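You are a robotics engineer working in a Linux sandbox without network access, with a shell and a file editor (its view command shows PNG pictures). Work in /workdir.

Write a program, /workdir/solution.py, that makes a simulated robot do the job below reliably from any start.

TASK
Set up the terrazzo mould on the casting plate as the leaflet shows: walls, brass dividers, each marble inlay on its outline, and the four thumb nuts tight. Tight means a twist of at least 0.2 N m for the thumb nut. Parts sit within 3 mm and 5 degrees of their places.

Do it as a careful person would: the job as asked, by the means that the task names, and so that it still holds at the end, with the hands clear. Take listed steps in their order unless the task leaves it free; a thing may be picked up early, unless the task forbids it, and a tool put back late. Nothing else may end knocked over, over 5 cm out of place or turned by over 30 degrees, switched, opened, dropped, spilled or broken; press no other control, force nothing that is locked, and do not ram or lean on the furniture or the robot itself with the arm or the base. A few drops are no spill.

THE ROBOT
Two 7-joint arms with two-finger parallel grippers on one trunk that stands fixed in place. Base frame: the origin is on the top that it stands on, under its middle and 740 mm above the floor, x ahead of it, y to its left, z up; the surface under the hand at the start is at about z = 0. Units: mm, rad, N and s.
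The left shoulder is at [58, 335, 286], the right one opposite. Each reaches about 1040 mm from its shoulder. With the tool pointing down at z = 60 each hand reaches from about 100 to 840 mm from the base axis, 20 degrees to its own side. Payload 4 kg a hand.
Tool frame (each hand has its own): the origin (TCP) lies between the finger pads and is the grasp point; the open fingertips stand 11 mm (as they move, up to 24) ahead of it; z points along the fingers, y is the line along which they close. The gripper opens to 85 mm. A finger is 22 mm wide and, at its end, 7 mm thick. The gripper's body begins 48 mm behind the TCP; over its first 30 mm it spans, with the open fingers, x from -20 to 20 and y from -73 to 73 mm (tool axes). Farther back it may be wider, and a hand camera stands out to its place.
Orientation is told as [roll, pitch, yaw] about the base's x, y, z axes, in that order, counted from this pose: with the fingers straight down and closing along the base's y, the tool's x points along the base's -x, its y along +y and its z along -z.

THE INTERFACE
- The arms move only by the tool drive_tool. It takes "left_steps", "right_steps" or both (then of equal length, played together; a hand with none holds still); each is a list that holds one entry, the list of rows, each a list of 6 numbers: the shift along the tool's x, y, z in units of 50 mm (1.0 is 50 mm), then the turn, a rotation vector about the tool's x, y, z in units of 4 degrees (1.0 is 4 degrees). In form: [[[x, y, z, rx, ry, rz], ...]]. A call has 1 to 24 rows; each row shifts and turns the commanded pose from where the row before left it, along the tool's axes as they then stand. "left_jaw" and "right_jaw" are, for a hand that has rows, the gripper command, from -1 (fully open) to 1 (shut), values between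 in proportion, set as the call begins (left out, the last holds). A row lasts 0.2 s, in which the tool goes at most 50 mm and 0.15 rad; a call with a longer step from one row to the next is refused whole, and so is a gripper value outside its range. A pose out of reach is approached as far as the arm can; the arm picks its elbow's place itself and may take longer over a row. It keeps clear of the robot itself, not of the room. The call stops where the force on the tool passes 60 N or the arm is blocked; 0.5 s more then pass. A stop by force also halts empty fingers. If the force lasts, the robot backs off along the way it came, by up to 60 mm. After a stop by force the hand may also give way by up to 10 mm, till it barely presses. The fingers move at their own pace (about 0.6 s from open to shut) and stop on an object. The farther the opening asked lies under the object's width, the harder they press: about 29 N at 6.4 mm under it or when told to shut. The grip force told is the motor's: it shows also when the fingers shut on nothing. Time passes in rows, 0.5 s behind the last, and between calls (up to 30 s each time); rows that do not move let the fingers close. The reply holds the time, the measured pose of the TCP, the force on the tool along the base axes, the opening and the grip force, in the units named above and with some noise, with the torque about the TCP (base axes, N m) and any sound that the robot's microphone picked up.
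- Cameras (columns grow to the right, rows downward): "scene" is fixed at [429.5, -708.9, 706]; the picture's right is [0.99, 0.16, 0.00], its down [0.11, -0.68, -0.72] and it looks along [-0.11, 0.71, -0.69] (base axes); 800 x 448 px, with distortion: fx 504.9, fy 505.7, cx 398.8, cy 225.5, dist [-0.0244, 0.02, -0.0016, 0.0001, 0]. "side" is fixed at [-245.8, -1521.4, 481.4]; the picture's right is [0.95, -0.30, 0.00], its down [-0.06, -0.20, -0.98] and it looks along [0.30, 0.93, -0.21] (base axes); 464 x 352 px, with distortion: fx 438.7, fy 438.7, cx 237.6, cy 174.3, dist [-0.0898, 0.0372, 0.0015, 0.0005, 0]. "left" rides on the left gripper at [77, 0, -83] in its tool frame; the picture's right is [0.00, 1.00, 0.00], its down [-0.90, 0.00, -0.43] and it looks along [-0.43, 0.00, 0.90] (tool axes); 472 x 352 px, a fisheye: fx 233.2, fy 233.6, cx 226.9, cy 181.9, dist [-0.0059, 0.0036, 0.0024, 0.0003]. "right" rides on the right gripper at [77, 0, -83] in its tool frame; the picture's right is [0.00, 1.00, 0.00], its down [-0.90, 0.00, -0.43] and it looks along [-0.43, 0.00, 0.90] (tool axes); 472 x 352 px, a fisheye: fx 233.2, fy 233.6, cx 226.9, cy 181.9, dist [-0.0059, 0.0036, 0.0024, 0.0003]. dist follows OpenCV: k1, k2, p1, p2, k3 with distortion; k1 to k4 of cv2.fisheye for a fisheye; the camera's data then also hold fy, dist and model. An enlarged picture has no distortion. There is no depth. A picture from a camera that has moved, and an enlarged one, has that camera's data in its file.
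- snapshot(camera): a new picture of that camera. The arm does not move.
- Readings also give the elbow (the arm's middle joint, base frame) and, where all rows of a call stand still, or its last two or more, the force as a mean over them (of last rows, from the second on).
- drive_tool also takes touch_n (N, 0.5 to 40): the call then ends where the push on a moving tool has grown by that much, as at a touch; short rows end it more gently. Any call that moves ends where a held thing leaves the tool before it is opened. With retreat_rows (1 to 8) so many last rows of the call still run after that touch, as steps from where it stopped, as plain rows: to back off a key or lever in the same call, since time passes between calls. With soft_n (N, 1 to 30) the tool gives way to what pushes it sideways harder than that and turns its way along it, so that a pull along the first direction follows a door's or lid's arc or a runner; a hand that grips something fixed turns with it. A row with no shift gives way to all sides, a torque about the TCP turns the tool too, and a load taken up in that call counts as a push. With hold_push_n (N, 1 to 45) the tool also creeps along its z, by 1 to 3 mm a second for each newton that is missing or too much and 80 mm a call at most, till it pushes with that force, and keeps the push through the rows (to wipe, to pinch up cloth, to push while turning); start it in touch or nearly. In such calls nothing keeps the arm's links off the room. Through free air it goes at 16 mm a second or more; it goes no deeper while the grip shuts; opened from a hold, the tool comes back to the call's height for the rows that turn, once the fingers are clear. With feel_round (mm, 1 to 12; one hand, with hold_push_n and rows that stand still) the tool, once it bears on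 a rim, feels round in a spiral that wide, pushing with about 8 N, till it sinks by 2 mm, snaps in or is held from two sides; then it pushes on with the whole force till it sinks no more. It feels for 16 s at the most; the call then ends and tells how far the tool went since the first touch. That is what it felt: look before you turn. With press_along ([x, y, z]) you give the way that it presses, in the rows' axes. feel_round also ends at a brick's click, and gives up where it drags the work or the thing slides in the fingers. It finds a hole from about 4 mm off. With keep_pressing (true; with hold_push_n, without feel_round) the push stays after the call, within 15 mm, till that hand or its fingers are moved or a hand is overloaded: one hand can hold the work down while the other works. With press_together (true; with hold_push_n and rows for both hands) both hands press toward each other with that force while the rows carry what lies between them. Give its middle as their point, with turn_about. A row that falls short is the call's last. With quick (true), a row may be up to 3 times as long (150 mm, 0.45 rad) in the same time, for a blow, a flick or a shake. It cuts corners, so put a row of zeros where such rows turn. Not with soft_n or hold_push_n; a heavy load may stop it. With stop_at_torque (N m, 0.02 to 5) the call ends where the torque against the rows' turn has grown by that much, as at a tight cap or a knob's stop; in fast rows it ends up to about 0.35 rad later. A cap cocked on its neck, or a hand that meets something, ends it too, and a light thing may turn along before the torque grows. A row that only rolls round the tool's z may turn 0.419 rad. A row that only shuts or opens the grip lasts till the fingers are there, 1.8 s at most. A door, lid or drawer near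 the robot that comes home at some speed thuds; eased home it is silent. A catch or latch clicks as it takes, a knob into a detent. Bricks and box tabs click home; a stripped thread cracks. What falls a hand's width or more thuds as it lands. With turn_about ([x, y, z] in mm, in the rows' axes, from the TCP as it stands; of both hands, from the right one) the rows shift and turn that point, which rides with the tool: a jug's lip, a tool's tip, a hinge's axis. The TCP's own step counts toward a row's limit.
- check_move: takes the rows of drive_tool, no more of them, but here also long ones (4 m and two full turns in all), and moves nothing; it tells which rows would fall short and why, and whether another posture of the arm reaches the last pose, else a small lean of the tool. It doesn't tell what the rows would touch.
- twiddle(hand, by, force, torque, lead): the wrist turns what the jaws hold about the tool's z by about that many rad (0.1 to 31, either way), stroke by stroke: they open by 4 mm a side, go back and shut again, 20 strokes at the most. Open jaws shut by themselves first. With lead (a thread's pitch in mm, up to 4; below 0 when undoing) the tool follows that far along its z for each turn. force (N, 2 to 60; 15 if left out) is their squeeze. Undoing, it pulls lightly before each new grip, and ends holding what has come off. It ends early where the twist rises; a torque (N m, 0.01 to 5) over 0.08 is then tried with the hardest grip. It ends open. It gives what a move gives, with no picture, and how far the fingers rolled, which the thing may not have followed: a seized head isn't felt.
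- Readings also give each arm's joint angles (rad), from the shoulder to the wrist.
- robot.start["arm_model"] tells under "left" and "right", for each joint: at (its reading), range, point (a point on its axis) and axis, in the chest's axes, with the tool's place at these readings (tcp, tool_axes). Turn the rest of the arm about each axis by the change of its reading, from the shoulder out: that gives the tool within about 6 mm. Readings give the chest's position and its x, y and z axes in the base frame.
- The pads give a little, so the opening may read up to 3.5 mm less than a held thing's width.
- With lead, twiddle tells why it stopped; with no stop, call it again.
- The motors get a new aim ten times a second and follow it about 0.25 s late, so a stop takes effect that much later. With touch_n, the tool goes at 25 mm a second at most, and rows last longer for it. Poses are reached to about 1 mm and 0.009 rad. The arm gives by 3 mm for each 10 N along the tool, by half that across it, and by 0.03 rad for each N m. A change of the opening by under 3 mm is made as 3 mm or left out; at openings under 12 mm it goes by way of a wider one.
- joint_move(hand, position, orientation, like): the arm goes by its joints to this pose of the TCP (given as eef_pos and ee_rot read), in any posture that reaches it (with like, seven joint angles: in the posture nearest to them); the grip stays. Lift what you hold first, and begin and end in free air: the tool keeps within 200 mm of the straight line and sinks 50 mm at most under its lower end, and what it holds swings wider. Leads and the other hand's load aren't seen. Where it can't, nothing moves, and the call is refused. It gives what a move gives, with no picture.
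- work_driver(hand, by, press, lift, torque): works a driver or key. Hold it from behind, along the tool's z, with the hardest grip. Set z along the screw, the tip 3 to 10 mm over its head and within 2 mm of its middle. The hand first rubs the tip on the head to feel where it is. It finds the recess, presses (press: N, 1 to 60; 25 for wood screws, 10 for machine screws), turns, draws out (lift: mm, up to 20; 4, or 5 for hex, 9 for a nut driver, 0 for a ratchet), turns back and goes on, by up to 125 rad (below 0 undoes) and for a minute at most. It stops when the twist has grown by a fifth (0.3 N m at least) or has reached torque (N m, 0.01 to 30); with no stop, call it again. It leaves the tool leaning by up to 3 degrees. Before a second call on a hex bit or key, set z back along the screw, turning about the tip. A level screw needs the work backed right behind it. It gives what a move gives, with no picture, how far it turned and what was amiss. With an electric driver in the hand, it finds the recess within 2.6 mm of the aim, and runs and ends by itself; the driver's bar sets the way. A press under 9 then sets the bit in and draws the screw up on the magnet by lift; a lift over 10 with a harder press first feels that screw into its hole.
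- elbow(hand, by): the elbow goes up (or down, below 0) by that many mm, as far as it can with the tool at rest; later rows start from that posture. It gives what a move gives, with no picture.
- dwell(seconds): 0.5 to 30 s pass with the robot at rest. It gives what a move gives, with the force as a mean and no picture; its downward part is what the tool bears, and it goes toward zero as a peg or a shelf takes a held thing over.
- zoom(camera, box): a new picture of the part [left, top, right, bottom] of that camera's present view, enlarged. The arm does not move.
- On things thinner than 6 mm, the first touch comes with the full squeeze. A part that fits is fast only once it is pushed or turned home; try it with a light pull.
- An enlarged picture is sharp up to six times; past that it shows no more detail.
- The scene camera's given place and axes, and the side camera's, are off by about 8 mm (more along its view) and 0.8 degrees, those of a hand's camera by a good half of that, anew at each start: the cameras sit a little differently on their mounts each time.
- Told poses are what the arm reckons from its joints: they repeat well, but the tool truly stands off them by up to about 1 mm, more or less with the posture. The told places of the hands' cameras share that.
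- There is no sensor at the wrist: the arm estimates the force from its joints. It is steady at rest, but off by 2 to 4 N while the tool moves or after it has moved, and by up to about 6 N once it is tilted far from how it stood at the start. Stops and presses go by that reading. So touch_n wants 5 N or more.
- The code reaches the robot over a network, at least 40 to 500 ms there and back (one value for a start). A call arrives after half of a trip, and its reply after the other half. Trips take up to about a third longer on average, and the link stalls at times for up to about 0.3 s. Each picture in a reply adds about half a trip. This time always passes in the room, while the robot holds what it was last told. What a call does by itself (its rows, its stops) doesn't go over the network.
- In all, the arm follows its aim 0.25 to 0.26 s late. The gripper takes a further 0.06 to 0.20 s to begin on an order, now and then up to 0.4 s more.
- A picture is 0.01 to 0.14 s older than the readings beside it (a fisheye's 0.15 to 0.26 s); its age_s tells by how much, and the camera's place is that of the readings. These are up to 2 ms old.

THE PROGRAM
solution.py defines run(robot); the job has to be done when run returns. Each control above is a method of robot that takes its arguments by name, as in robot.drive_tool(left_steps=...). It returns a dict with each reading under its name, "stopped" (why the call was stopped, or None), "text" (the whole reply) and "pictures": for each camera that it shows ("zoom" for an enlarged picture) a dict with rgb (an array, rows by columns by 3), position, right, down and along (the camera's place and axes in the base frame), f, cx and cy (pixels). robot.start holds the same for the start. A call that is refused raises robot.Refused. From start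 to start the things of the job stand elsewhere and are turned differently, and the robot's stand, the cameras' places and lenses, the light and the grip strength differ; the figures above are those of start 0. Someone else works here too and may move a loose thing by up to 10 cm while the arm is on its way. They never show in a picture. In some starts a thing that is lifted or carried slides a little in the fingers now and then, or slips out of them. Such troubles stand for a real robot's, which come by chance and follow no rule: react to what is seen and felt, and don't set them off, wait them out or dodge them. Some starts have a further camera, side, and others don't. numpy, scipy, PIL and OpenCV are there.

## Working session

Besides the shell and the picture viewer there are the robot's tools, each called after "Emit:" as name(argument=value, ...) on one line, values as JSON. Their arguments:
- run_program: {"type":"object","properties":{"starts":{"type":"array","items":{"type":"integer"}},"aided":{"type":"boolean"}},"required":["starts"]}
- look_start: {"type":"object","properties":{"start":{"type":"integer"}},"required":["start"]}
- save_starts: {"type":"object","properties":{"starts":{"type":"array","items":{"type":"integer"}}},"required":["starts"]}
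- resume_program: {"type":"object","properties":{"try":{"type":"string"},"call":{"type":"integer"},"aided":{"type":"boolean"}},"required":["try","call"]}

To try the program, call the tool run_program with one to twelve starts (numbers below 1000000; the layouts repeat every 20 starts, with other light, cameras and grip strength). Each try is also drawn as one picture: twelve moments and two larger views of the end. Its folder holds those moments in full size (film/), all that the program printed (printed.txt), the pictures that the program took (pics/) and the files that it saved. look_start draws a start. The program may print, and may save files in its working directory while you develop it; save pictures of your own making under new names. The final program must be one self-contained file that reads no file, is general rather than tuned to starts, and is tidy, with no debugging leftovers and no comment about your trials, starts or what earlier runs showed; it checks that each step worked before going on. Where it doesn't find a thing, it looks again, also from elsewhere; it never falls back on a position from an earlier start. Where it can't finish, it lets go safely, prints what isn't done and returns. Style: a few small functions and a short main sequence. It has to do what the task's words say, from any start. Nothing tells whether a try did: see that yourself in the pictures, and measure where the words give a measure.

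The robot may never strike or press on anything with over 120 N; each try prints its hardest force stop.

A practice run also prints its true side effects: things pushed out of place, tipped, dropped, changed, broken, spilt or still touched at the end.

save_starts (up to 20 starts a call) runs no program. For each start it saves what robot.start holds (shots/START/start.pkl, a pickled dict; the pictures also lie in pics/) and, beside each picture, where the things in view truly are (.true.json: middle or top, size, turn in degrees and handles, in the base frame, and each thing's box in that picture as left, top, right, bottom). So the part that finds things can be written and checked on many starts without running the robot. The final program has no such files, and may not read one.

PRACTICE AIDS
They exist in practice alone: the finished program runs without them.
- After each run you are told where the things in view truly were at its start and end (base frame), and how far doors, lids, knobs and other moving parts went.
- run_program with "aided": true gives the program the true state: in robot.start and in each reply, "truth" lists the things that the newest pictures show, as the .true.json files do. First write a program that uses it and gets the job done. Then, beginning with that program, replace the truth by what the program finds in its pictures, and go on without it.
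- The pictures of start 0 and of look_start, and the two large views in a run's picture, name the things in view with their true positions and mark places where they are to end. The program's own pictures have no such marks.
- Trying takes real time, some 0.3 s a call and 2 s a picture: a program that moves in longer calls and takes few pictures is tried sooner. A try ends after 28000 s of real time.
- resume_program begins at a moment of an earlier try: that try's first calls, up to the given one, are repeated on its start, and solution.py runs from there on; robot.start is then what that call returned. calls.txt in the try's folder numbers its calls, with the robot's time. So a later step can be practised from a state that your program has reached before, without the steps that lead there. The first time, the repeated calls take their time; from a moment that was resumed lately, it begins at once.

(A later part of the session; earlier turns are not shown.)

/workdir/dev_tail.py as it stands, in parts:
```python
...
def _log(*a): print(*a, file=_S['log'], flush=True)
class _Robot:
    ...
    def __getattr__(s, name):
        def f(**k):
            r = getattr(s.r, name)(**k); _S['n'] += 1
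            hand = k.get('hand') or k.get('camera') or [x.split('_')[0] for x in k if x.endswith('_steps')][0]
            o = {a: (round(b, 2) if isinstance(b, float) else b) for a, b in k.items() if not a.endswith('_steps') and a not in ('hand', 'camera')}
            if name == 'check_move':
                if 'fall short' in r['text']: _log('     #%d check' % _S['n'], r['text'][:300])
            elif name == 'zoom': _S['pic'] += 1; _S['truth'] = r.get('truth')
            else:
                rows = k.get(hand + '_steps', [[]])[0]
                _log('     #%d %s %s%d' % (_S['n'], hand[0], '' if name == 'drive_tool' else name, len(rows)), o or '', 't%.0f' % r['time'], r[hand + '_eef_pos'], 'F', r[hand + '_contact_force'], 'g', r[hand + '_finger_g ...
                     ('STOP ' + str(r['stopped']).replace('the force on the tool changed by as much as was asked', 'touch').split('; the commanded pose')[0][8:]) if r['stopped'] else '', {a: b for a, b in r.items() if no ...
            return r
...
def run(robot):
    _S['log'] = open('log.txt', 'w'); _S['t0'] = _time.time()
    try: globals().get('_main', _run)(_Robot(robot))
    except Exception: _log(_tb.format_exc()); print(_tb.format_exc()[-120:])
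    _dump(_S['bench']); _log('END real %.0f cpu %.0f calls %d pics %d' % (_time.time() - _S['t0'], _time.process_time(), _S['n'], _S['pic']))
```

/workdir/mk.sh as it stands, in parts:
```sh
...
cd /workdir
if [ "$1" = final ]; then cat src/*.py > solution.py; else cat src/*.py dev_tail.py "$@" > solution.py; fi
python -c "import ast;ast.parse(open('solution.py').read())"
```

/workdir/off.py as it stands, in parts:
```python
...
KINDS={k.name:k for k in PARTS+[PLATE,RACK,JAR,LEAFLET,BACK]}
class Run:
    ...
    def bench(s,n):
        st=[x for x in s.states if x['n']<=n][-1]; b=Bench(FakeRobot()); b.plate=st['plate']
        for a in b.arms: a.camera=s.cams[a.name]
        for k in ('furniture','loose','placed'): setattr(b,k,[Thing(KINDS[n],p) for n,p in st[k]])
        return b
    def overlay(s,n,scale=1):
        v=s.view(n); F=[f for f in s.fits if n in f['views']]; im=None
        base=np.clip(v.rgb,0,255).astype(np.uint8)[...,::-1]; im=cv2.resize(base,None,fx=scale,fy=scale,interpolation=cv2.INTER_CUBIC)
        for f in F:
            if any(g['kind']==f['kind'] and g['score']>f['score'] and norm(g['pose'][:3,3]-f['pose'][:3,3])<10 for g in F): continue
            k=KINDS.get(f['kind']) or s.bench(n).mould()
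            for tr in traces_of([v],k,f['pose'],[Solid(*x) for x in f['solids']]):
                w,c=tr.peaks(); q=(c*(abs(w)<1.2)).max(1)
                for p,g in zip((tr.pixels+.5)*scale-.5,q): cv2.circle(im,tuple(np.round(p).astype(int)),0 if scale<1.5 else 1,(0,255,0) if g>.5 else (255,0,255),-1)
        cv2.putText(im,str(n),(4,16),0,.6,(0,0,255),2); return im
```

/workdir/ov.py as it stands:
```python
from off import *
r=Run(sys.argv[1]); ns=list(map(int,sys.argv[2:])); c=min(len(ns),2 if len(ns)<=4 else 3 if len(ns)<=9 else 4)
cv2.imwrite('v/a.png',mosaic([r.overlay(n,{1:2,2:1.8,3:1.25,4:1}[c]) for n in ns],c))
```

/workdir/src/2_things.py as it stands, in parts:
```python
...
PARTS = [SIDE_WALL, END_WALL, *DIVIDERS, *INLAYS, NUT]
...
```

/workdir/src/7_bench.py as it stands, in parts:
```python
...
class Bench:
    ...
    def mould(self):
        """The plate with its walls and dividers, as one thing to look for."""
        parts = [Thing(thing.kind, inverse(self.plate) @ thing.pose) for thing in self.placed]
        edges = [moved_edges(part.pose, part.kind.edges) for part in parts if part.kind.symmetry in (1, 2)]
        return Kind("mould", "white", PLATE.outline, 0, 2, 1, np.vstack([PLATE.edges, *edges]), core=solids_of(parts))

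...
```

Emit:
run_program(starts=[0,1,2,3,4,5,6,7,8,9], aided=true)

```text
start 0: the program ran to its end; ended at 175 s after 82 calls; force stops 0; side effects: tz side1 is still touched; picture: runs/012_start0/film.png
truly, at the start (base frame, mm): side wall middle [379.0, 230.0, 14.0], turned -179.0 degrees; end wall middle [374.0, 435.0, 14.0], turned 167.0 degrees; side wall middle [389.0, 295.0, 14.0], turned -179.0 degrees; end wall middle [188.0, 465.0, 14.0], turned 68.0 degrees; long divider middle [369.0, -230.0, 18.0], turned 0.0 degrees; short divider middle [385.0, -270.0, 18.0], turned 0.0 degrees; short divider middle [385.0, -310.0, 18.0], turned 0.0 degrees; short divider middle [385.0, -350.0, 18.0], turned 0.0 degrees; round inlay middle [91.0, 84.0, 12.0], turned -120.0 degrees; round inlay middle [196.0, 297.0, 12.0], turned -168.0 degrees; square inlay middle [220.0, -1.0, 12.0], turned -170.0 degrees; square inlay middle [476.0, -180.0, 12.0], turned 85.0 degrees; round inlay middle [246.0, -281.0, 12.0], turned 109.0 degrees; round inlay middle [534.0, 166.0, 12.0], turned 52.0 degrees; hexagon inlay middle [145.0, -132.0, 12.0], turned 134.0 degrees; hexagon inlay middle [161.0, 132.0, 12.0], turned -43.0 degrees
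truly, at the end (base frame, mm): side wall middle [379.0, 230.0, 14.0], turned -179.0 degrees; end wall middle [374.0, 435.0, 14.0], turned 167.0 degrees; side wall middle [315.0, 77.0, 91.0], turned -90.0 degrees; end wall middle [188.0, 465.0, 14.0], turned 68.0 degrees; long divider middle [369.0, -230.0, 18.0], turned 0.0 degrees; short divider middle [385.0, -270.0, 18.0], turned 0.0 degrees; short divider middle [385.0, -310.0, 18.0], turned 0.0 degrees; short divider middle [385.0, -350.0, 18.0], turned 0.0 degrees; round inlay middle [91.0, 84.0, 12.0], turned -120.0 degrees; round inlay middle [196.0, 297.0, 12.0], turned -168.0 degrees; square inlay middle [220.0, -1.0, 12.0], turned -170.0 degrees; square inlay middle [476.0, -180.0, 12.0], turned 85.0 degrees; round inlay middle [246.0, -281.0, 12.0], turned 109.0 degrees; round inlay middle [534.0, 166.0, 12.0], turned 52.0 degrees; hexagon inlay middle [145.0, -132.0, 12.0], turned 134.0 degrees; hexagon inlay middle [161.0, 132.0, 12.0], turned -43.0 degrees
t
    raise Trouble(f"the {kind.name} isn't seen in the hand")
<run_path>.Trouble: the side wall isn't seen in the hand

start 1: the program ran to its end; ended at 1196 s after 650 calls; force stops 0; side effects: none; picture: runs/012_start1/film.png
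truly, at the start (base frame, mm): side wall middle [372.0, 234.0, 14.0], turned 178.0 degrees; end wall middle [499.0, 127.0, 14.0], turned 98.0 degrees; side wall middle [383.0, 299.0, 14.0], turned 179.0 degrees; end wall middle [528.0, 448.0, 14.0], turned 91.0 degrees; long divider middle [337.0, -202.0, 12.0], turned 17.0 degrees; short divider middle [385.0, -270.0, 18.0], turned 0.0 degrees; short divider middle [385.0, -310.0, 18.0], turned 0.0 degrees; short divider middle [385.0, -350.0, 18.0], turned 0.0 degrees; round inlay middle [201.0, -314.0, 12.0], turned -75.0 degrees; round inlay middle [146.0, -142.0, 12.0], turned 48.0 degrees; square inlay middle [262.0, -290.0, 12.0], turned 8.0 degrees; square inlay middle [382.0, -473.0, 12.0], turned -56.0 degrees; round inlay middle [107.0, 13.0, 12.0], turned -172.0 degrees; round inlay middle [180.0, -30.0, 12.0], turned -170.0 degrees; hexagon inlay middle [205.0, 361.0, 12.0], turned -38.0 degrees; hexagon inlay middle [167.0, 97.0, 12.0], turned 15.0 degrees
truly, at the end (base frame, mm): side wall middle [456.0, 0.0, 29.0], turned 90.0 degrees; end wall middle [386.0, 121.0, 29.0], turned 180.0 degrees; side wall middle [315.0, 0.0, 29.0], turned -90.0 degrees; end wall middle [384.0, -121.0, 29.0], turned 0.0 degrees; long divider middle [385.0, 0.0, 27.0], turned 90.0 degrees; short divider middle [385.0, -58.0, 27.0], turned 0.0 degrees; short divider middle [385.0, 58.0, 27.0], turned 180.0 degrees; short divider middle [385.0, 0.0, 27.0], turned 0.0 degrees; round inlay middle [355.0, 87.0, 27.0], turned 105.0 degrees; round inlay middle [417.0, -86.0, 27.0], turned -132.0 degrees; square inlay middle [354.0, 28.0, 27.0], turned -134.0 degrees; square inlay middle [416.0, -30.0, 27.0], turned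 -136.0 degrees; round inlay middle [357.0, -31.0, 27.0], turned 113.0 degrees; round inlay middle [417.0, 30.0, 27.0], turned 145.0 degrees; hexagon inlay middle [356.0, -86.0, 27.0], turned -30.0 degrees; hexagon inlay middle [414.0, 87.0, 27.0], turned 90.0 degrees

start 2: the program ran to its end; ended at 89 s after 41 calls; force stops 0; side effects: none; picture: runs/012_start2/film.png
truly, at the start (base frame, mm): side wall middle [354.0, 13.0, 14.0], turned -177.0 degrees; end wall middle [254.0, 160.0, 14.0], turned -161.0 degrees; side wall middle [345.0, 96.0, 14.0], turned -178.0 degrees; end wall middle [410.0, 342.0, 14.0], turned 63.0 degrees; long divider middle [385.0, -430.0, 18.0], turned 0.0 degrees; short divider middle [385.0, -470.0, 18.0], turned 0.0 degrees; short divider middle [385.0, -510.0, 18.0], turned 0.0 degrees; short divider middle [385.0, -550.0, 18.0], turned 0.0 degrees; round inlay middle [477.0, -393.0, 12.0], turned -109.0 degrees; round inlay middle [194.0, -158.0, 12.0], turned -114.0 degrees; square inlay middle [149.0, -426.0, 12.0], turned 139.0 degrees; square inlay middle [239.0, -310.0, 12.0], turned -79.0 degrees; round inlay middle [339.0, -384.0, 12.0], turned 126.0 degrees; round inlay middle [111.0, -247.0, 12.0], turned -92.0 degrees; hexagon inlay middle [142.0, -19.0, 12.0], turned -18.0 degrees; hexagon inlay middle [49.0, -431.0, 12.0], turned 7.0 degrees
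truly, at the end (base frame, mm): side wall middle [354.0, 13.0, 14.0], turned -177.0 degrees; end wall middle [254.0, 160.0, 14.0], turned -161.0 degrees; side wall middle [345.0, 96.0, 14.0], turned -178.0 degrees; end wall middle [410.0, 342.0, 14.0], turned 63.0 degrees; long divider middle [385.0, -430.0, 18.0], turned 0.0 degrees; short divider middle [385.0, -470.0, 18.0], turned 0.0 degrees; short divider middle [385.0, -510.0, 18.0], turned 0.0 degrees; short divider middle [385.0, -550.0, 18.0], turned 0.0 degrees; round inlay middle [477.0, -393.0, 12.0], turned -109.0 degrees; round inlay middle [194.0, -158.0, 12.0], turned -114.0 degrees; square inlay middle [149.0, -426.0, 12.0], turned 139.0 degrees; square inlay middle [239.0, -310.0, 12.0], turned -79.0 degrees; round inlay middle [339.0, -384.0, 12.0], turned 126.0 degrees; round inlay middle [111.0, -247.0, 12.0], turned -92.0 degrees; hexagon inlay middle [142.0, -19.0, 12.0], turned -18.0 degrees; hexagon inlay middle [49.0, -431.0, 12.0], turned 7.0 degrees
 "solution.py", line 799, in follow
    raise Trouble(stopped or "the arm fell short")
<run_path>.Trouble: no clear way

start 3: the program ran to its end; ended at 221 s after 104 calls; force stops 0; side effects: none; picture: runs/012_start3/film.png
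truly, at the start (base frame, mm): side wall middle [344.0, 142.0, 14.0], turned 180.0 degrees; end wall middle [335.0, 245.0, 14.0], turned 180.0 degrees; side wall middle [387.0, 194.0, 14.0], turned -176.0 degrees; end wall middle [283.0, 361.0, 14.0], turned 82.0 degrees; long divider middle [371.0, -286.0, 12.0], turned 9.0 degrees; short divider middle [385.0, -370.0, 18.0], turned 0.0 degrees; short divider middle [385.0, -410.0, 18.0], turned 0.0 degrees; short divider middle [385.0, -450.0, 18.0], turned 0.0 degrees; round inlay middle [167.0, -34.0, 12.0], turned 47.0 degrees; round inlay middle [102.0, -90.0, 12.0], turned 48.0 degrees; square inlay middle [255.0, -375.0, 12.0], turned 177.0 degrees; square inlay middle [177.0, 44.0, 12.0], turned -74.0 degrees; round inlay middle [213.0, -172.0, 12.0], turned 53.0 degrees; round inlay middle [155.0, 136.0, 12.0], turned 131.0 degrees; hexagon inlay middle [256.0, 69.0, 12.0], turned 117.0 degrees; hexagon inlay middle [510.0, -171.0, 12.0], turned 88.0 degrees
truly, at the end (base frame, mm): side wall middle [315.0, -100.0, 29.0], turned -90.0 degrees; end wall middle [335.0, 245.0, 14.0], turned 180.0 degrees; side wall middle [479.0, 159.0, 14.0], turned -176.0 degrees; end wall middle [283.0, 361.0, 14.0], turned 82.0 degrees; long divider middle [371.0, -286.0, 12.0], turned 9.0 degrees; short divider middle [385.0, -370.0, 18.0], turned 0.0 degrees; short divider middle [385.0, -410.0, 18.0], turned 0.0 degrees; short divider middle [385.0, -450.0, 18.0], turned 0.0 degrees; round inlay middle [167.0, -34.0, 12.0], turned 47.0 degrees; round inlay middle [102.0, -90.0, 12.0], turned 48.0 degrees; square inlay middle [255.0, -375.0, 12.0], turned 177.0 degrees; square inlay middle [177.0, 44.0, 12.0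], turned -74.0 degrees; round inlay middle [213.0, -172.0, 12.0], turned 53.0 degrees; round inlay middle [155.0, 136.0, 12.0], turned 131.0 degrees; hexagon inlay middle [256.0, 69.0, 12.0], turned 117.0 degrees; hexagon inlay middle [510.0, -171.0, 12.0], turned 88.0 degrees
met something on the way to the {kind.name}")
<run_path>.Trouble: the fingers met something on the way to the side wall

start 4: the program ran to its end; ended at 446 s after 235 calls; force stops 0; side effects: tz end1 is still touched; picture: runs/012_start4/film.png
truly, at the start (base frame, mm): side wall middle [365.0, 110.0, 14.0], turned 171.0 degrees; end wall middle [348.0, 431.0, 14.0], turned 47.0 degrees; side wall middle [266.0, 189.0, 14.0], turned -178.0 degrees; end wall middle [215.0, 322.0, 14.0], turned 1.0 degrees; long divider middle [378.0, -299.0, 12.0], turned 0.0 degrees; short divider middle [385.0, -370.0, 18.0], turned 0.0 degrees; short divider middle [385.0, -410.0, 18.0], turned 0.0 degrees; short divider middle [385.0, -450.0, 18.0], turned 0.0 degrees; round inlay middle [285.0, -422.0, 12.0], turned 75.0 degrees; round inlay middle [327.0, 254.0, 12.0], turned 88.0 degrees; square inlay middle [215.0, 15.0, 12.0], turned 124.0 degrees; square inlay middle [201.0, -134.0, 12.0], turned -17.0 degrees; round inlay middle [267.0, -156.0, 12.0], turned -1.0 degrees; round inlay middle [97.0, -136.0, 12.0], turned -6.0 degrees; hexagon inlay middle [205.0, -56.0, 12.0], turned 76.0 degrees; hexagon inlay middle [247.0, -337.0, 12.0], turned 73.0 degrees
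truly, at the end (base frame, mm): side wall middle [315.0, -100.0, 29.0], turned -90.0 degrees; end wall middle [385.0, -221.0, 29.0], turned 0.0 degrees; side wall middle [455.0, -101.0, 29.0], turned 90.0 degrees; end wall middle [386.0, 24.0, 65.0], turned 180.0 degrees; long divider middle [378.0, -299.0, 12.0], turned 0.0 degrees; short divider middle [385.0, -370.0, 18.0], turned 0.0 degrees; short divider middle [385.0, -410.0, 18.0], turned 0.0 degrees; short divider middle [385.0, -450.0, 18.0], turned 0.0 degrees; round inlay middle [285.0, -422.0, 12.0], turned 75.0 degrees; round inlay middle [327.0, 254.0, 12.0], turned 88.0 degrees; square inlay middle [215.0, 15.0, 12.0], turned 124.0 degrees; square inlay middle [201.0, -134.0, 12.0], turned -17.0 degrees; round inlay middle [267.0, -156.0, 12.0], turned -1.0 degrees; round inlay middle [97.0, -136.0, 12.0], turned -6.0 degrees; hexagon inlay middle [205.0, -56.0, 12.0], turned 76.0 degrees; hexagon inlay middle [247.0, -337.0, 12.0], turned 73.0 degrees
line 1156, in set_in
    raise Trouble(f"the {kind.name} doesn't go in")
<run_path>.Trouble: the end wall doesn't go in

start 5: the program ran to its end; ended at 1103 s after 566 calls; force stops 0; side effects: none; picture: runs/012_start5/film.png
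truly, at the start (base frame, mm): side wall middle [299.0, 186.0, 14.0], turned -167.0 degrees; end wall middle [364.0, 355.0, 14.0], turned 168.0 degrees; side wall middle [307.0, 300.0, 14.0], turned 178.0 degrees; end wall middle [259.0, 487.0, 14.0], turned -169.0 degrees; long divider middle [392.0, -230.0, 18.0], turned 0.0 degrees; short divider middle [385.0, -270.0, 18.0], turned 0.0 degrees; short divider middle [385.0, -310.0, 18.0], turned 0.0 degrees; short divider middle [385.0, -350.0, 18.0], turned 0.0 degrees; round inlay middle [256.0, 8.0, 12.0], turned -26.0 degrees; round inlay middle [523.0, 215.0, 12.0], turned -85.0 degrees; square inlay middle [110.0, 49.0, 12.0], turned 110.0 degrees; square inlay middle [84.0, -172.0, 12.0], turned 132.0 degrees; round inlay middle [271.0, 90.0, 12.0], turned -25.0 degrees; round inlay middle [179.0, -48.0, 12.0], turned 167.0 degrees; hexagon inlay middle [175.0, 99.0, 12.0], turned -163.0 degrees; hexagon inlay middle [201.0, -278.0, 12.0], turned 116.0 degrees
truly, at the end (base frame, mm): side wall middle [314.0, 0.0, 29.0], turned -90.0 degrees; end wall middle [385.0, -121.0, 29.0], turned 0.0 degrees; side wall middle [456.0, 0.0, 29.0], turned 90.0 degrees; end wall middle [386.0, 121.0, 29.0], turned 180.0 degrees; long divider middle [385.0, 0.0, 27.0], turned 90.0 degrees; short divider middle [385.0, -58.0, 27.0], turned 0.0 degrees; short divider middle [385.0, 0.0, 27.0], turned 0.0 degrees; short divider middle [385.0, 58.0, 27.0], turned 180.0 degrees; round inlay middle [416.0, -86.0, 27.0], turned 5.0 degrees; round inlay middle [354.0, 86.0, 27.0], turned 140.0 degrees; square inlay middle [358.0, 31.0, 27.0], turned 135.0 degrees; square inlay middle [416.0, -29.0, 27.0], turned -135.0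 degrees; round inlay middle [358.0, -31.0, 27.0], turned -70.0 degrees; round inlay middle [416.0, 27.0, 27.0], turned -58.0 degrees; hexagon inlay middle [414.0, 89.0, 27.0], turned -90.0 degrees; hexagon inlay middle [355.0, -88.0, 27.0], turned -151.0 degrees
_path>.Trouble: stopped in row 12 (left hand): the held thing left the tool; the commanded pose is now the measured one

start 6: the program ran to its end; ended at 1384 s after 695 calls; force stops 0; side effects: none; picture: runs/012_start6/film.png
truly, at the start (base frame, mm): side wall middle [248.0, 181.0, 14.0], turned -1.0 degrees; end wall middle [372.0, 441.0, 14.0], turned -66.0 degrees; side wall middle [376.0, 248.0, 14.0], turned 180.0 degrees; end wall middle [228.0, 441.0, 14.0], turned -7.0 degrees; long divider middle [377.0, -203.0, 12.0], turned -1.0 degrees; short divider middle [385.0, -270.0, 18.0], turned 0.0 degrees; short divider middle [385.0, -310.0, 18.0], turned 0.0 degrees; short divider middle [385.0, -350.0, 18.0], turned 0.0 degrees; round inlay middle [303.0, -411.0, 12.0], turned -95.0 degrees; round inlay middle [212.0, 366.0, 12.0], turned 176.0 degrees; square inlay middle [502.0, 148.0, 12.0], turned -3.0 degrees; square inlay middle [203.0, 15.0, 12.0], turned 121.0 degrees; round inlay middle [518.0, -154.0, 12.0], turned -27.0 degrees; round inlay middle [514.0, -56.0, 12.0], turned -112.0 degrees; hexagon inlay middle [170.0, 91.0, 12.0], turned 66.0 degrees; hexagon inlay middle [117.0, -210.0, 12.0], turned 6.0 degrees
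truly, at the end (base frame, mm): side wall middle [314.0, 0.0, 29.0], turned -90.0 degrees; end wall middle [385.0, -121.0, 29.0], turned 0.0 degrees; side wall middle [456.0, 0.0, 29.0], turned 90.0 degrees; end wall middle [387.0, 121.0, 29.0], turned -180.0 degrees; long divider middle [386.0, 0.0, 27.0], turned 90.0 degrees; short divider middle [385.0, -58.0, 27.0], turned 0.0 degrees; short divider middle [386.0, 58.0, 27.0], turned -180.0 degrees; short divider middle [385.0, 0.0, 27.0], turned 1.0 degrees; round inlay middle [416.0, -85.0, 27.0], turned 41.0 degrees; round inlay middle [354.0, 89.0, 27.0], turned -124.0 degrees; square inlay middle [359.0, 27.0, 27.0], turned -45.0 degrees; square inlay middle [417.0, -31.0, 27.0], turned -45.0 degrees; round inlay middle [357.0, -30.0, 27.0], turned 153.0 degrees; round inlay middle [416.0, 31.0, 27.0], turned 83.0 degrees; hexagon inlay middle [415.0, 90.0, 27.0], turned 151.0 degrees; hexagon inlay middle [356.0, -90.0, 27.0], turned -91.0 degrees

start 7: the program ran to its end; ended at 72 s after 42 calls; force stops 0; side effects: none; picture: runs/012_start7/film.png
truly, at the start (base frame, mm): side wall middle [385.0, 25.0, 14.0], turned 180.0 degrees; end wall middle [540.0, 294.0, 14.0], turned -101.0 degrees; side wall middle [469.0, 84.0, 14.0], turned -174.0 degrees; end wall middle [412.0, 298.0, 14.0], turned 59.0 degrees; long divider middle [284.0, -374.0, 12.0], turned -2.0 degrees; short divider middle [385.0, -470.0, 18.0], turned 0.0 degrees; short divider middle [385.0, -510.0, 18.0], turned 0.0 degrees; short divider middle [385.0, -550.0, 18.0], turned 0.0 degrees; round inlay middle [159.0, -316.0, 12.0], turned 74.0 degrees; round inlay middle [116.0, 62.0, 12.0],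 turned 57.0 degrees; square inlay middle [261.0, -152.0, 12.0], turned 160.0 degrees; square inlay middle [132.0, -474.0, 12.0], turned -67.0 degrees; round inlay middle [229.0, -310.0, 12.0], turned 61.0 degrees; round inlay middle [441.0, -394.0, 12.0], turned -119.0 degrees; hexagon inlay middle [264.0, -57.0, 12.0], turned 111.0 degrees; hexagon inlay middle [242.0, -490.0, 12.0], turned -73.0 degrees
truly, at the end (base frame, mm): side wall middle [385.0, 25.0, 14.0], turned 180.0 degrees; end wall middle [540.0, 294.0, 14.0], turned -101.0 degrees; side wall middle [469.0, 84.0, 14.0], turned -174.0 degrees; end wall middle [412.0, 298.0, 14.0], turned 59.0 degrees; long divider middle [284.0, -374.0, 12.0], turned -2.0 degrees; short divider middle [385.0, -470.0, 18.0], turned 0.0 degrees; short divider middle [385.0, -510.0, 18.0], turned 0.0 degrees; short divider middle [385.0, -550.0, 18.0], turned 0.0 degrees; round inlay middle [159.0, -316.0, 12.0], turned 74.0 degrees; round inlay middle [116.0, 62.0, 12.0], turned 57.0 degrees; square inlay middle [261.0, -152.0, 12.0], turned 160.0 degrees; square inlay middle [132.0, -474.0, 12.0], turned -67.0 degrees; round inlay middle [229.0, -310.0, 12.0], turned 61.0 degrees; round inlay middle [441.0, -394.0, 12.0], turned -119.0 degrees; hexagon inlay middle [264.0, -57.0, 12.0], turned 111.0 degrees; hexagon inlay middle [242.0, -490.0, 12.0], turned -73.0 degrees
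 "solution.py", line 799, in follow
    raise Trouble(stopped or "the arm fell short")
<run_path>.Trouble: no clear way

start 8: the program ran to its end; ended at 1085 s after 652 calls; force stops 0; side effects: none; picture: runs/012_start8/film.png
truly, at the start (base frame, mm): side wall middle [369.0, 135.0, 14.0], turned 179.0 degrees; end wall middle [519.0, 354.0, 14.0], turned -102.0 degrees; side wall middle [274.0, 231.0, 14.0], turned -1.0 degrees; end wall middle [415.0, 352.0, 14.0], turned 39.0 degrees; long divider middle [396.0, -250.0, 12.0], turned -7.0 degrees; short divider middle [385.0, -320.0, 18.0], turned 0.0 degrees; short divider middle [385.0, -360.0, 18.0], turned 0.0 degrees; short divider middle [385.0, -400.0, 18.0], turned 0.0 degrees; round inlay middle [190.0, -97.0, 12.0], turned -170.0 degrees; round inlay middle [356.0, 466.0, 12.0], turned 117.0 degrees; square inlay middle [106.0, -243.0, 12.0], turned -134.0 degrees; square inlay middle [291.0, -368.0, 12.0], turned -66.0 degrees; round inlay middle [191.0, -53.0, 12.0], turned -87.0 degrees; round inlay middle [148.0, 89.0, 12.0], turned -21.0 degrees; hexagon inlay middle [164.0, -212.0, 12.0], turned -94.0 degrees; hexagon inlay middle [209.0, 82.0, 12.0], turned 3.0 degrees
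truly, at the end (base frame, mm): side wall middle [455.0, -50.0, 29.0], turned 90.0 degrees; end wall middle [385.0, 71.0, 29.0], turned -180.0 degrees; side wall middle [315.0, -50.0, 29.0], turned -90.0 degrees; end wall middle [386.0, -171.0, 29.0], turned 0.0 degrees; long divider middle [385.0, -50.0, 27.0], turned -90.0 degrees; short divider middle [385.0, 8.0, 27.0], turned 0.0 degrees; short divider middle [385.0, -49.0, 27.0], turned 0.0 degrees; short divider middle [386.0, -108.0, 27.0], turned 0.0 degrees; round inlay middle [416.0, -140.0, 27.0], turned -170.0 degrees; round inlay middle [355.0, 36.0, 27.0], turned -16.0 degrees; square inlay middle [357.0, -20.0, 27.0], turned 46.0 degrees; square inlay middle [417.0, -80.0, 27.0], turned -136.0 degrees; round inlay middle [415.0, -20.0, 27.0], turned 48.0 degrees; round inlay middle [355.0, -77.0, 27.0], turned 113.0 degrees; hexagon inlay middle [356.0, -139.0, 27.0], turned 148.0 degrees; hexagon inlay middle [414.0, 39.0, 27.0], turned 90.0 degrees

start 9: the program ran to its end; ended at 1506 s after 714 calls; force stops 0; side effects: none; picture: runs/012_start9/film.png
truly, at the start (base frame, mm): side wall middle [388.0, 86.0, 14.0], turned 179.0 degrees; end wall middle [633.0, 188.0, 14.0], turned 107.0 degrees; side wall middle [270.0, 300.0, 14.0], turned -93.0 degrees; end wall middle [414.0, 383.0, 14.0], turned 74.0 degrees; long divider middle [385.0, -380.0, 18.0], turned 0.0 degrees; short divider middle [385.0, -420.0, 18.0], turned 0.0 degrees; short divider middle [385.0, -460.0, 18.0], turned 0.0 degrees; short divider middle [385.0, -500.0, 18.0], turned 0.0 degrees; round inlay middle [171.0, -164.0, 12.0], turned -60.0 degrees; round inlay middle [385.0, 272.0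, 12.0], turned -38.0 degrees; square inlay middle [327.0, 152.0, 12.0], turned -157.0 degrees; square inlay middle [417.0, -331.0, 12.0], turned -95.0 degrees; round inlay middle [219.0, -458.0, 12.0], turned -38.0 degrees; round inlay middle [498.0, -91.0, 12.0], turned -103.0 degrees; hexagon inlay middle [209.0, -8.0, 12.0], turned 57.0 degrees; hexagon inlay middle [257.0, -201.0, 12.0], turned 4.0 degrees
truly, at the end (base frame, mm): side wall middle [315.0, -149.0, 29.0], turned -90.0 degrees; end wall middle [385.0, -29.0, 29.0], turned 180.0 degrees; side wall middle [455.0, -149.0, 29.0], turned 90.0 degrees; end wall middle [386.0, -271.0, 29.0], turned 0.0 degrees; long divider middle [385.0, -149.0, 27.0], turned -90.0 degrees; short divider middle [385.0, -149.0, 27.0], turned 0.0 degrees; short divider middle [386.0, -207.0, 27.0], turned 0.0 degrees; short divider middle [385.0, -92.0, 27.0], turned 0.0 degrees; round inlay middle [356.0, -63.0, 27.0], turned -149.0 degrees; round inlay middle [416.0, -239.0, 27.0], turned -83.0 degrees; square inlay middle [416.0, -179.0, 27.0], turned 134.0 degrees; square inlay middle [355.0, -121.0, 27.0], turned 134.0 degrees; round inlay middle [356.0, -178.0, 27.0], turned 143.0 degrees; round inlay middle [415.0, -120.0, 27.0], turned -147.0 degrees; hexagon inlay middle [414.0, -64.0, 27.0], turned -31.0 degrees; hexagon inlay middle [357.0, -240.0, 27.0], turned -91.0 degrees
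```

```bash
cd /workdir; tail -qn1 runs/012_*/log.txt; grep -n "PUT thumb" runs/012_start1/log.txt | head -3; awk '/PUT thumb/{c++} c==1' runs/012_start1/log.txt | cut -c1-420 | tail -24; echo; tail -32 runs/012_start0/log.txt | cut -c1-170 | head -22
```

```text
END real 319 cpu 51 calls 82 pics 26
END real 1402 cpu 80 calls 650 pics 142
END real 92 cpu 5 calls 41 pics 18
END real 349 cpu 52 calls 104 pics 31
END real 596 cpu 55 calls 235 pics 57
END real 1212 cpu 73 calls 566 pics 128
END real 1685 cpu 81 calls 695 pics 160
END real 83 cpu 5 calls 42 pics 18
END real 1263 cpu 77 calls 652 pics 142
END real 1829 cpu 87 calls 714 pics 152
771:PUT thumb nut [139.0, 70.0, 28.0, 0.0, 0.0, 0.0] call 513 real 1105
809:PUT thumb nut [-139.0, 70.0, 28.0, 0.0, 0.0, 0.0] call 538 real 1163
854:PUT thumb nut [139.0, -70.0, 28.0, 0.0, 0.0, 0.0] call 569 real 1228
     #524 l 2  t913 [401.9, 365.8, 30.2] F [0.4, 0.3, 0.0] g 43.1   
    settled [0.0, 0.2, -0.2, -0.1, -0.1, -0.1]
     #525 l 1 {'left_jaw': 1.0} t914 [401.7, 365.3, 29.9] F [0.6, 0.5, -0.7] g 27.2   
     #526 l 5  t916 [402.2, 366.1, 60.5] F [0.8, -0.8, -1.5] g 27.2   
     #527 l 20  t921 [453.5, -139.2, 108.6] F [1.0, 0.9, -2.1] g 27.2   
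  screw_on
  aim
     #528 l 2  t922 [455.7, -139.7, 106.6] F [1.3, 0.1, -1.3] g 27.2   
    fit [529] thumb nut 0.66 [456.2, -138.5, 74.4, 0.1, -0.3, -90.0] d [-0.8, 0.5, -2.3, 0.0, -0.1, 0.0] 
    fit [529] mould 0.69 [386.0, -1.4, 15.6, 0.0, -0.0, -89.9] d [1.2, 1.2, 0.6, 0.0, -0.0, 0.0] 
     #530 l 2  t924 [455.6, -141.1, 92.8] F [1.7, 0.1, -0.3] g 27.2   
    fit [531] thumb nut 0.78 [456.1, -136.7, 58.2, 0.0, 0.3, -90.0] d [-2.9, 0.0, -2.4, 0.0, 0.1, -0.0] 
    fit [531] mould 0.71 [386.1, -1.4, 15.4, -0.0, -0.0, -90.0] d [1.2, 1.3, 0.4, -0.0, -0.0, -0.0] 
     #532 l 2  t926 [455.3, -144.2, 94.5] F [1.3, -0.3, -0.4] g 27.2   
    settled [0.4, -0.4, -0.5, -0.0, 0.3, -0.0]
     #533 l 9 {'touch_n': 7.0} t929 [456.0, -145.4, 87.1] F [1.4, -0.4, 0.3] g 27.2  STOP in row 9 (left hand): touch {'stopped in row 9 (left hand)': "the force on the tool changed by as much as was asked; the commanded pose now lies on the row's line, as far along as the tool got"}
    fit [534] thumb nut 0.82 [456.5, -141.1, 52.4, 0.1, 0.4, -90.0] d [-0.2, -0.0, -0.0, 0.0, 0.6, -0.0] 
    fit [534] mould 0.64 [386.2, -1.3, 15.3, -0.0, -0.0, -90.1] d [1.2, 1.3, 0.3, -0.0, -0.0, -0.1] 
     #535 l twiddle0 {'by': 31, 'force': 15, 'torque': 0.35, 'lead': 1.25} t951 [457.0, -145.4, 84.2] F [2.2, -0.7, -1.0] g 0.0 ('T', [-0.12, 0.51, 0.19], '') STOP  shut on nothing {'fingers rolled': 2.618, 'strokes': 2}
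     #536 l 1 {'left_jaw': 0.26} t953 [457.0, -145.4, 84.1] F [2.2, -0.7, -1.0] g 31.9   
     #537 l 9  t955 [456.3, -145.6, 139.3] F [1.4, -0.5, -0.5] g 31.9   
  inspect
    fit [538] mould 0.80 [385.4, -0.5, 14.8, -0.0, -0.0, -89.8] d [0.3, 0.5, -0.2, -0.0, -0.0, 0.2] 
    fit [538] thumb nut 0.39 [456.9, -141.9, 39.8, -0.0, 0.3, -89.8] d [2.7, 0.9, -3.0, -0.0, 0.3, 0.0] 

  TROUBLE in set_in : the side wall isn't seen in the hand
  TROUBLE in put : the side wall isn't seen in the hand
Traceback (most recent call last):
  File "solution.py", line 1294, in run
    try: globals().get('_main', _run)(_Robot(robot))
         ~~~~~~~~~~~~~~~~~~~~~~~~~~~~^^^^^^^^^^^^^^^
  File "solution.py", line 1217, in run
    put(bench, kind, place)
    ~~~^^^^^^^^^^^^^^^^^^^^
  File "solution.py", line 1249, in g
    try: r = f(*a, **k)
             ~^^^^^^^^^
  File "solution.py", line 1205, in put
    set_in(bench, arm, plan.target)
    ~~~~~~^^^^^^^^^^^^^^^^^^^^^^^^^
  File "solution.py", line 1249, in g
    try: r = f(*a, **k)
             ~^^^^^^^^^
  File "solution.py", line 1147, in set_in
    seen = aim(bench, arm, target, entry + 4) @ frame(*nudge)
           ~~~^^^^^^^^^^^^^^^^^^^^^^^^^^^^^^^
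  File "solution.py", line 1249, in g
```

```bash
cd /workdir && python - <<'E'
s=open('dev_tail.py').read()
s=s.replace("'joints allow' not in a and","'joints allow' not in a and 'stopped in' not in a and")
s=s.replace("except Exception: _log(_tb.format_exc()); print(_tb.format_exc()[-120:])","except Trouble as t: _log('GAVE UP', t)\n    except Exception: _log(_tb.format_exc()); print(_tb.format_exc()[-120:])")
open('dev_tail.py','w').write(s)
s=open('off.py').read()
s=s.replace("k=KINDS.get(f['kind']) or s.bench(n).mould()","k=KINDS.get(f['kind']) or s.bench(n).mould()\n            if k in PARTS and f['slack'][2]>0: k=k.gripped")
open('off.py','w').write(s)
E
grep -h twiddle runs/012_*/log.txt | cut -c1-330 | sed "s/{'by.*1.25}//"; python ov.py 012_1 529 531 534 538 520 $(grep "fit.*thumb" runs/012_start1/log.txt | tail -3 | head -1 | sed 's/.*fit \[\([0-9]*\)\].*/\1/')
```

```text
     #535 l twiddle0  t951 [457.0, -145.4, 84.2] F [2.2, -0.7, -1.0] g 0.0 ('T', [-0.12, 0.51, 0.19], '') STOP  shut on nothing {'fingers rolled': 2.618, 'strokes': 2}
     #566 l twiddle0  t1020 [456.2, 135.4, 85.1] F [0.4, 0.7, -0.3] g 0.0 ('T', [-0.15, 0.22, 0.01], '') STOP  shut on nothing {'fingers rolled': 2.618, 'strokes': 2}
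     #595 l twiddle0  t1086 [315.6, -143.6, 83.5] F [0.9, -0.2, 1.3] g 0.0 ('T', [-0.03, 0.03, 0.21], '') STOP  shut on nothing {'fingers rolled': 2.967, 'strokes': 2}
     #645 l twiddle0  t1184 [315.8, 132.8, 93.9] F [1.5, 0.8, 0.5] g 0.0 ('T', [-0.12, 0.16, 0.01], '') STOP  shut on nothing {'fingers rolled': 3.142, 'strokes': 2}
     #549 l twiddle0  t1071 [455.8, -143.0, 84.8] F [-0.2, 1.3, 2.0] g 0.0 ('T', [-0.22, -0.04, 0.1], '') STOP  shut on nothing {'fingers rolled': 2.618, 'strokes': 2}
     #611 l twiddle0  t1036 [455.2, -142.9, 84.0] F [0.1, 1.3, -1.2] g 0.0 ('T', [-0.29, 0.1, 0.32], '') STOP  shut on nothing {'fingers rolled': 2.618, 'strokes': 2}
     #636 l twiddle0  t1132 [454.8, 137.3, 79.6] F [0.8, 1.6, 0.3] g 39.3 ('T', [-0.23, 0.19, 0.22], '')  {'fingers rolled': 15.184, 'strokes': 6}
     #637 l twiddle0  t1204 [454.5, 138.2, 76.7] F [-0.8, 2.5, -0.3] g 39.3 ('T', [-0.43, -0.08, -0.04], '')  {'fingers rolled': 15.708, 'strokes': 6}
     #638 l twiddle0  t1255 [454.7, 138.1, 76.5] F [-0.5, 3.2, -2.0] g 39.3 ('T', [-0.5, -0.02, 0.17], '') STOP t at the wrist rose to the torque asked for {'fingers rolled': 7.208, 'strokes': 5}
     #661 l twiddle0  t1309 [314.6, -144.3, 85.2] F [1.5, 2.2, -1.0] g 0.0 ('T', [-0.35, 0.18, 0.07], '') STOP  shut on nothing {'fingers rolled': 2.967, 'strokes': 2}
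     #690 l twiddle0  t1372 [313.0, 136.1, 84.5] F [1.6, 0.7, -0.4] g 0.0 ('T', [-0.22, 0.24, 0.1], '') STOP  shut on nothing {'fingers rolled': 3.142, 'strokes': 2}
     #571 l twiddle0  t901 [453.2, -196.4, 84.5] F [0.0, -0.1, 0.7] g 0.0 ('T', [0.05, 0.0, 0.24], '') STOP  shut on nothing {'fingers rolled': 2.443, 'strokes': 2}
     #595 l twiddle0  t956 [455.9, 85.4, 85.1] F [-0.5, -0.7, 0.3] g 0.0 ('T', [0.3, -0.11, 0.19], '') STOP  shut on nothing {'fingers rolled': 2.618, 'strokes': 2}
     #622 l twiddle0  t1011 [316.0, -194.9, 83.9] F [0.1, 0.5, 0.2] g 0.0 ('T', [0.11, 0.1, 0.37], '') STOP  shut on nothing {'fingers rolled': 2.967, 'strokes': 2}
     #647 r twiddle0  t1074 [316.6, 85.8, 85.0] F [1.7, 1.8, -0.7] g 0.0 ('T', [-0.37, 0.24, 0.01], '') STOP  shut on nothing {'fingers rolled': 1.571, 'strokes': 2}
     #606 r twiddle0  t995 [454.1, -289.1, 78.8] F [0.1, -2.3, -0.4] g 39.2 ('T', [0.34, 0.14, 0.12], '')  {'fingers rolled': 14.661, 'strokes': 6}
     #607 r twiddle0  t1068 [454.4, -288.8, 76.3] F [-0.7, -1.5, -0.9] g 39.2 ('T', [0.12, -0.18, -0.04], '')  {'fingers rolled': 15.708, 'strokes': 6}
     #608 r twiddle0  t1119 [454.1, -289.0, 75.8] F [0.2, -1.4, -2.4] g 39.2 ('T', [0.23, 0.03, 0.06], '') STOP t at the wrist rose to the torque asked for {'fingers rolled': 7.662, 'strokes': 5}
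     #652 l twiddle0  t1235 [454.6, -11.4, 80.6] F [1.5, 0.2, -0.4] g 39.2 ('T', [0.15, 0.19, 0.07], '')  {'fingers rolled': 15.184, 'strokes': 6}
     #653 l twiddle0  t1307 [454.8, -11.0, 78.6] F [1.0, 0.2, -1.2] g 39.2 ('T', [0.37, 0.04, -0.01], '')  {'fingers rolled': 15.708, 'strokes': 6}
     #654 l twiddle0  t1369 [454.9, -11.1, 77.1] F [0.9, -0.1, -0.5] g 39.2 ('T', [0.24, -0.12, -0.14], '') STOP t at the wrist rose to the torque asked for {'fingers rolled': 9.652, 'strokes': 6}
     #680 r twiddle0  t1434 [313.5, -291.4, 85.0] F [0.8, -2.0, -1.4] g 0.0 ('T', [0.37, 0.27, 0.19], '') STOP  shut on nothing {'fingers rolled': 2.618, 'strokes': 2}
     #709 l twiddle0  t1495 [314.8, -16.6, 85.2] F [2.0, 1.8, -1.1] g 19.3 ('T', [-0.08, 0.14, -0.01], '') STOP  shut on nothing {'fingers rolled': 3.142, 'strokes': 2}Traceback (most recent call last):
  File "/workdir/ov.py", line 3, in <module>
    cv2.imwrite('v/a.png',mosaic([r.overlay(n,{1:2,2:1.8,3:1.25,4:1}[c]) for n in ns],c))
                                  ~~~~~~~~~^^^^^^^^^^^^^^^^^^^^^^^^^^^^^
  File "/workdir/off.py", line 63, in overlay
    v=s.view(n); F=[f for f in s.fits if n in f['views']]; im=None
  File "/workdir/off.py", line 54, in view
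    r=s.raw[n]
      ~~~~~^^^
KeyError: 520
```

View /workdir/v/a.png

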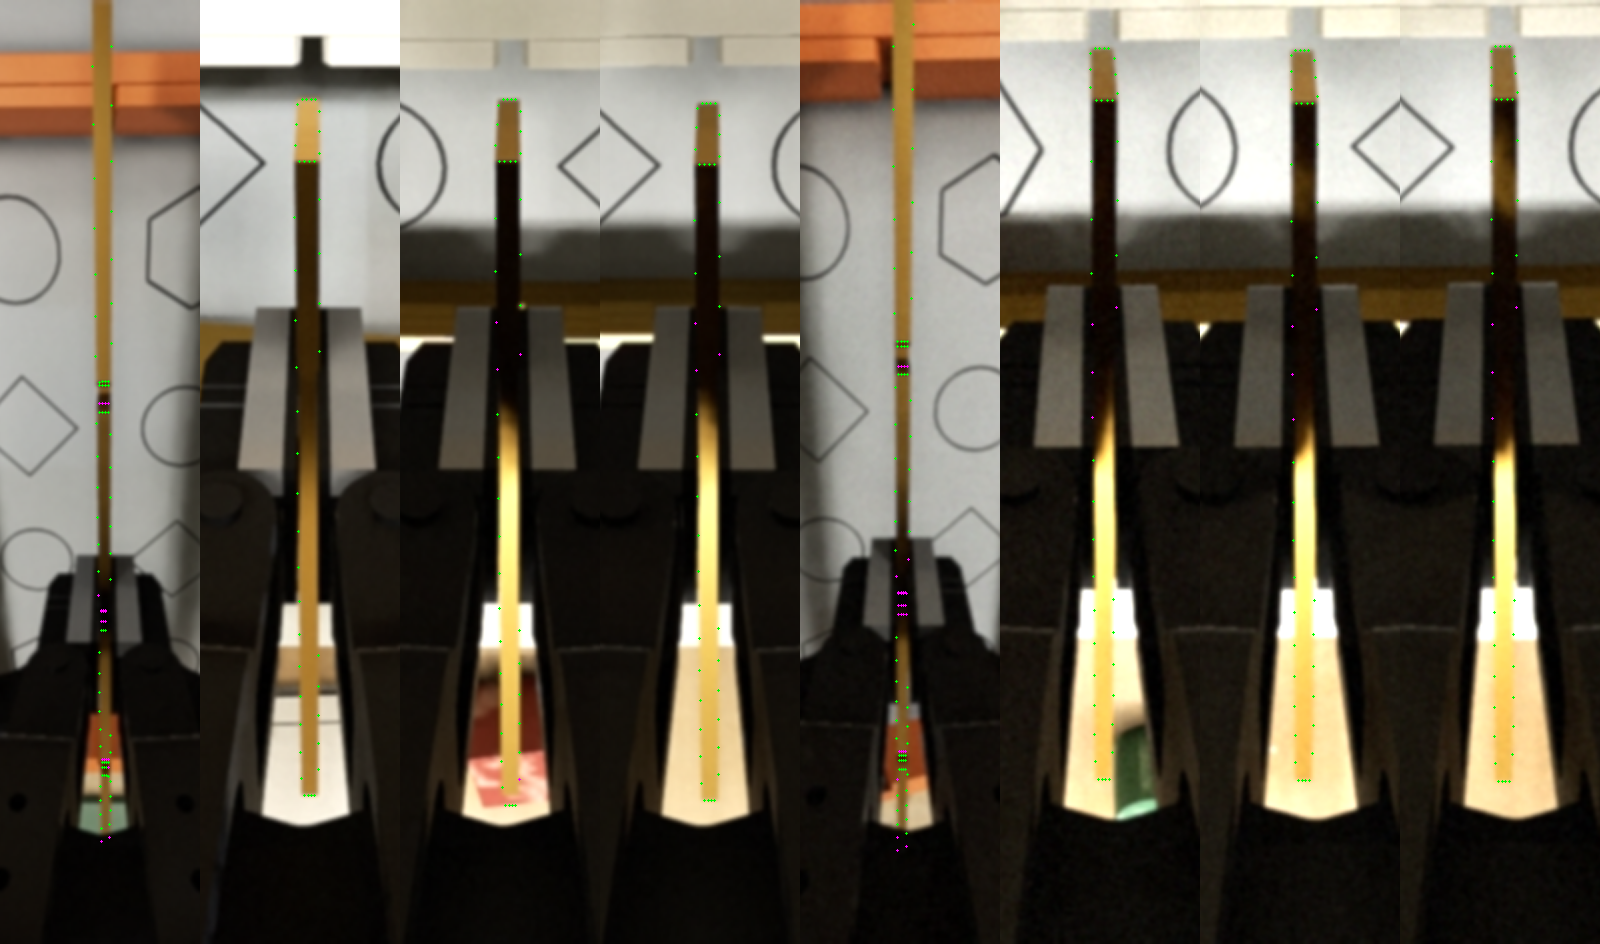

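```bash
cd /workdir && grep "fit.*thumb" runs/012_start1/log.txt | grep -A6 "\[51" | head -4 | cut -c1-120; grep -A16 -B3 "#632 " runs/012_start6/log.txt | grep -v "mould" | cut -c1-130 | head -8; cat > ov.py <<'E'
from off import *
import os
if os.path.exists('v/a.png'): os.remove('v/a.png')
r=Run(sys.argv[1]); ns=[min(r.raw,key=lambda k:abs(k-int(n))) for n in sys.argv[2:]]; c=min(len(ns),2 if len(ns)<=4 else 3 if len(ns)<=6 else 4)
cv2.imwrite('v/a.png',mosaic([r.overlay(n,{1:1.8,2:1.5,3:1.1,4:.85}[c]) for n in ns],c))
E
python ov.py 012_1 517 529 531 538
```

```text
    fit [518] thumb nut 0.72 [401.7, 365.9, -0.0, -0.0, 0.0, -0.0] d [-1.1, 0.2, 0.0, -0.0, 0.0, -0.0] 
    fit [529] thumb nut 0.66 [456.2, -138.5, 74.4, 0.1, -0.3, -90.0] d [-0.8, 0.5, -2.3, 0.0, -0.1, 0.0] 
    fit [531] thumb nut 0.78 [456.1, -136.7, 58.2, 0.0, 0.3, -90.0] d [-2.9, 0.0, -2.4, 0.0, 0.1, -0.0] 
    fit [534] thumb nut 0.82 [456.5, -141.1, 52.4, 0.1, 0.4, -90.0] d [-0.2, -0.0, -0.0, 0.0, 0.6, -0.0] 
     #630 l 2  t1065 [454.5, 138.2, 90.3] F [-0.9, 1.7, 0.8] g 26.1   
    fit [631] thumb nut 0.82 [454.7, 142.6, 54.6, -0.1, 0.1, -90.6] d [-3.6, -0.0, -3.7, -0.0, 0.2, 0.0] 
     #632 l 2  t1066 [455.2, 136.1, 93.9] F [0.7, 2.7, -1.8] g 26.1   
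     #633 l 2  t1068 [455.5, 134.5, 94.6] F [0.7, 2.7, -1.6] g 26.1   
    settled [-0.1, 0.4, -0.0, 0.1, 0.1, 0.2]
     #634 l 9 {'touch_n': 7.0} t1070 [454.6, 136.3, 81.4] F [1.6, 2.7, -2.0] g 26.1   
    fit [635] thumb nut 0.93 [454.7, 141.1, 45.1, -0.1, -0.1, -90.1] d [-0.3, -0.1, -0.6, 0.0, -0.3, -0.0] 
     #636 l twiddle0 {'by': 31, 'force': 15, 'torque': 0.35, 'lead': 1.25} t1132 [454.8, 137.3, 79.6] F [0.8, 1.6, 0.3] g 39.3 ('T
```

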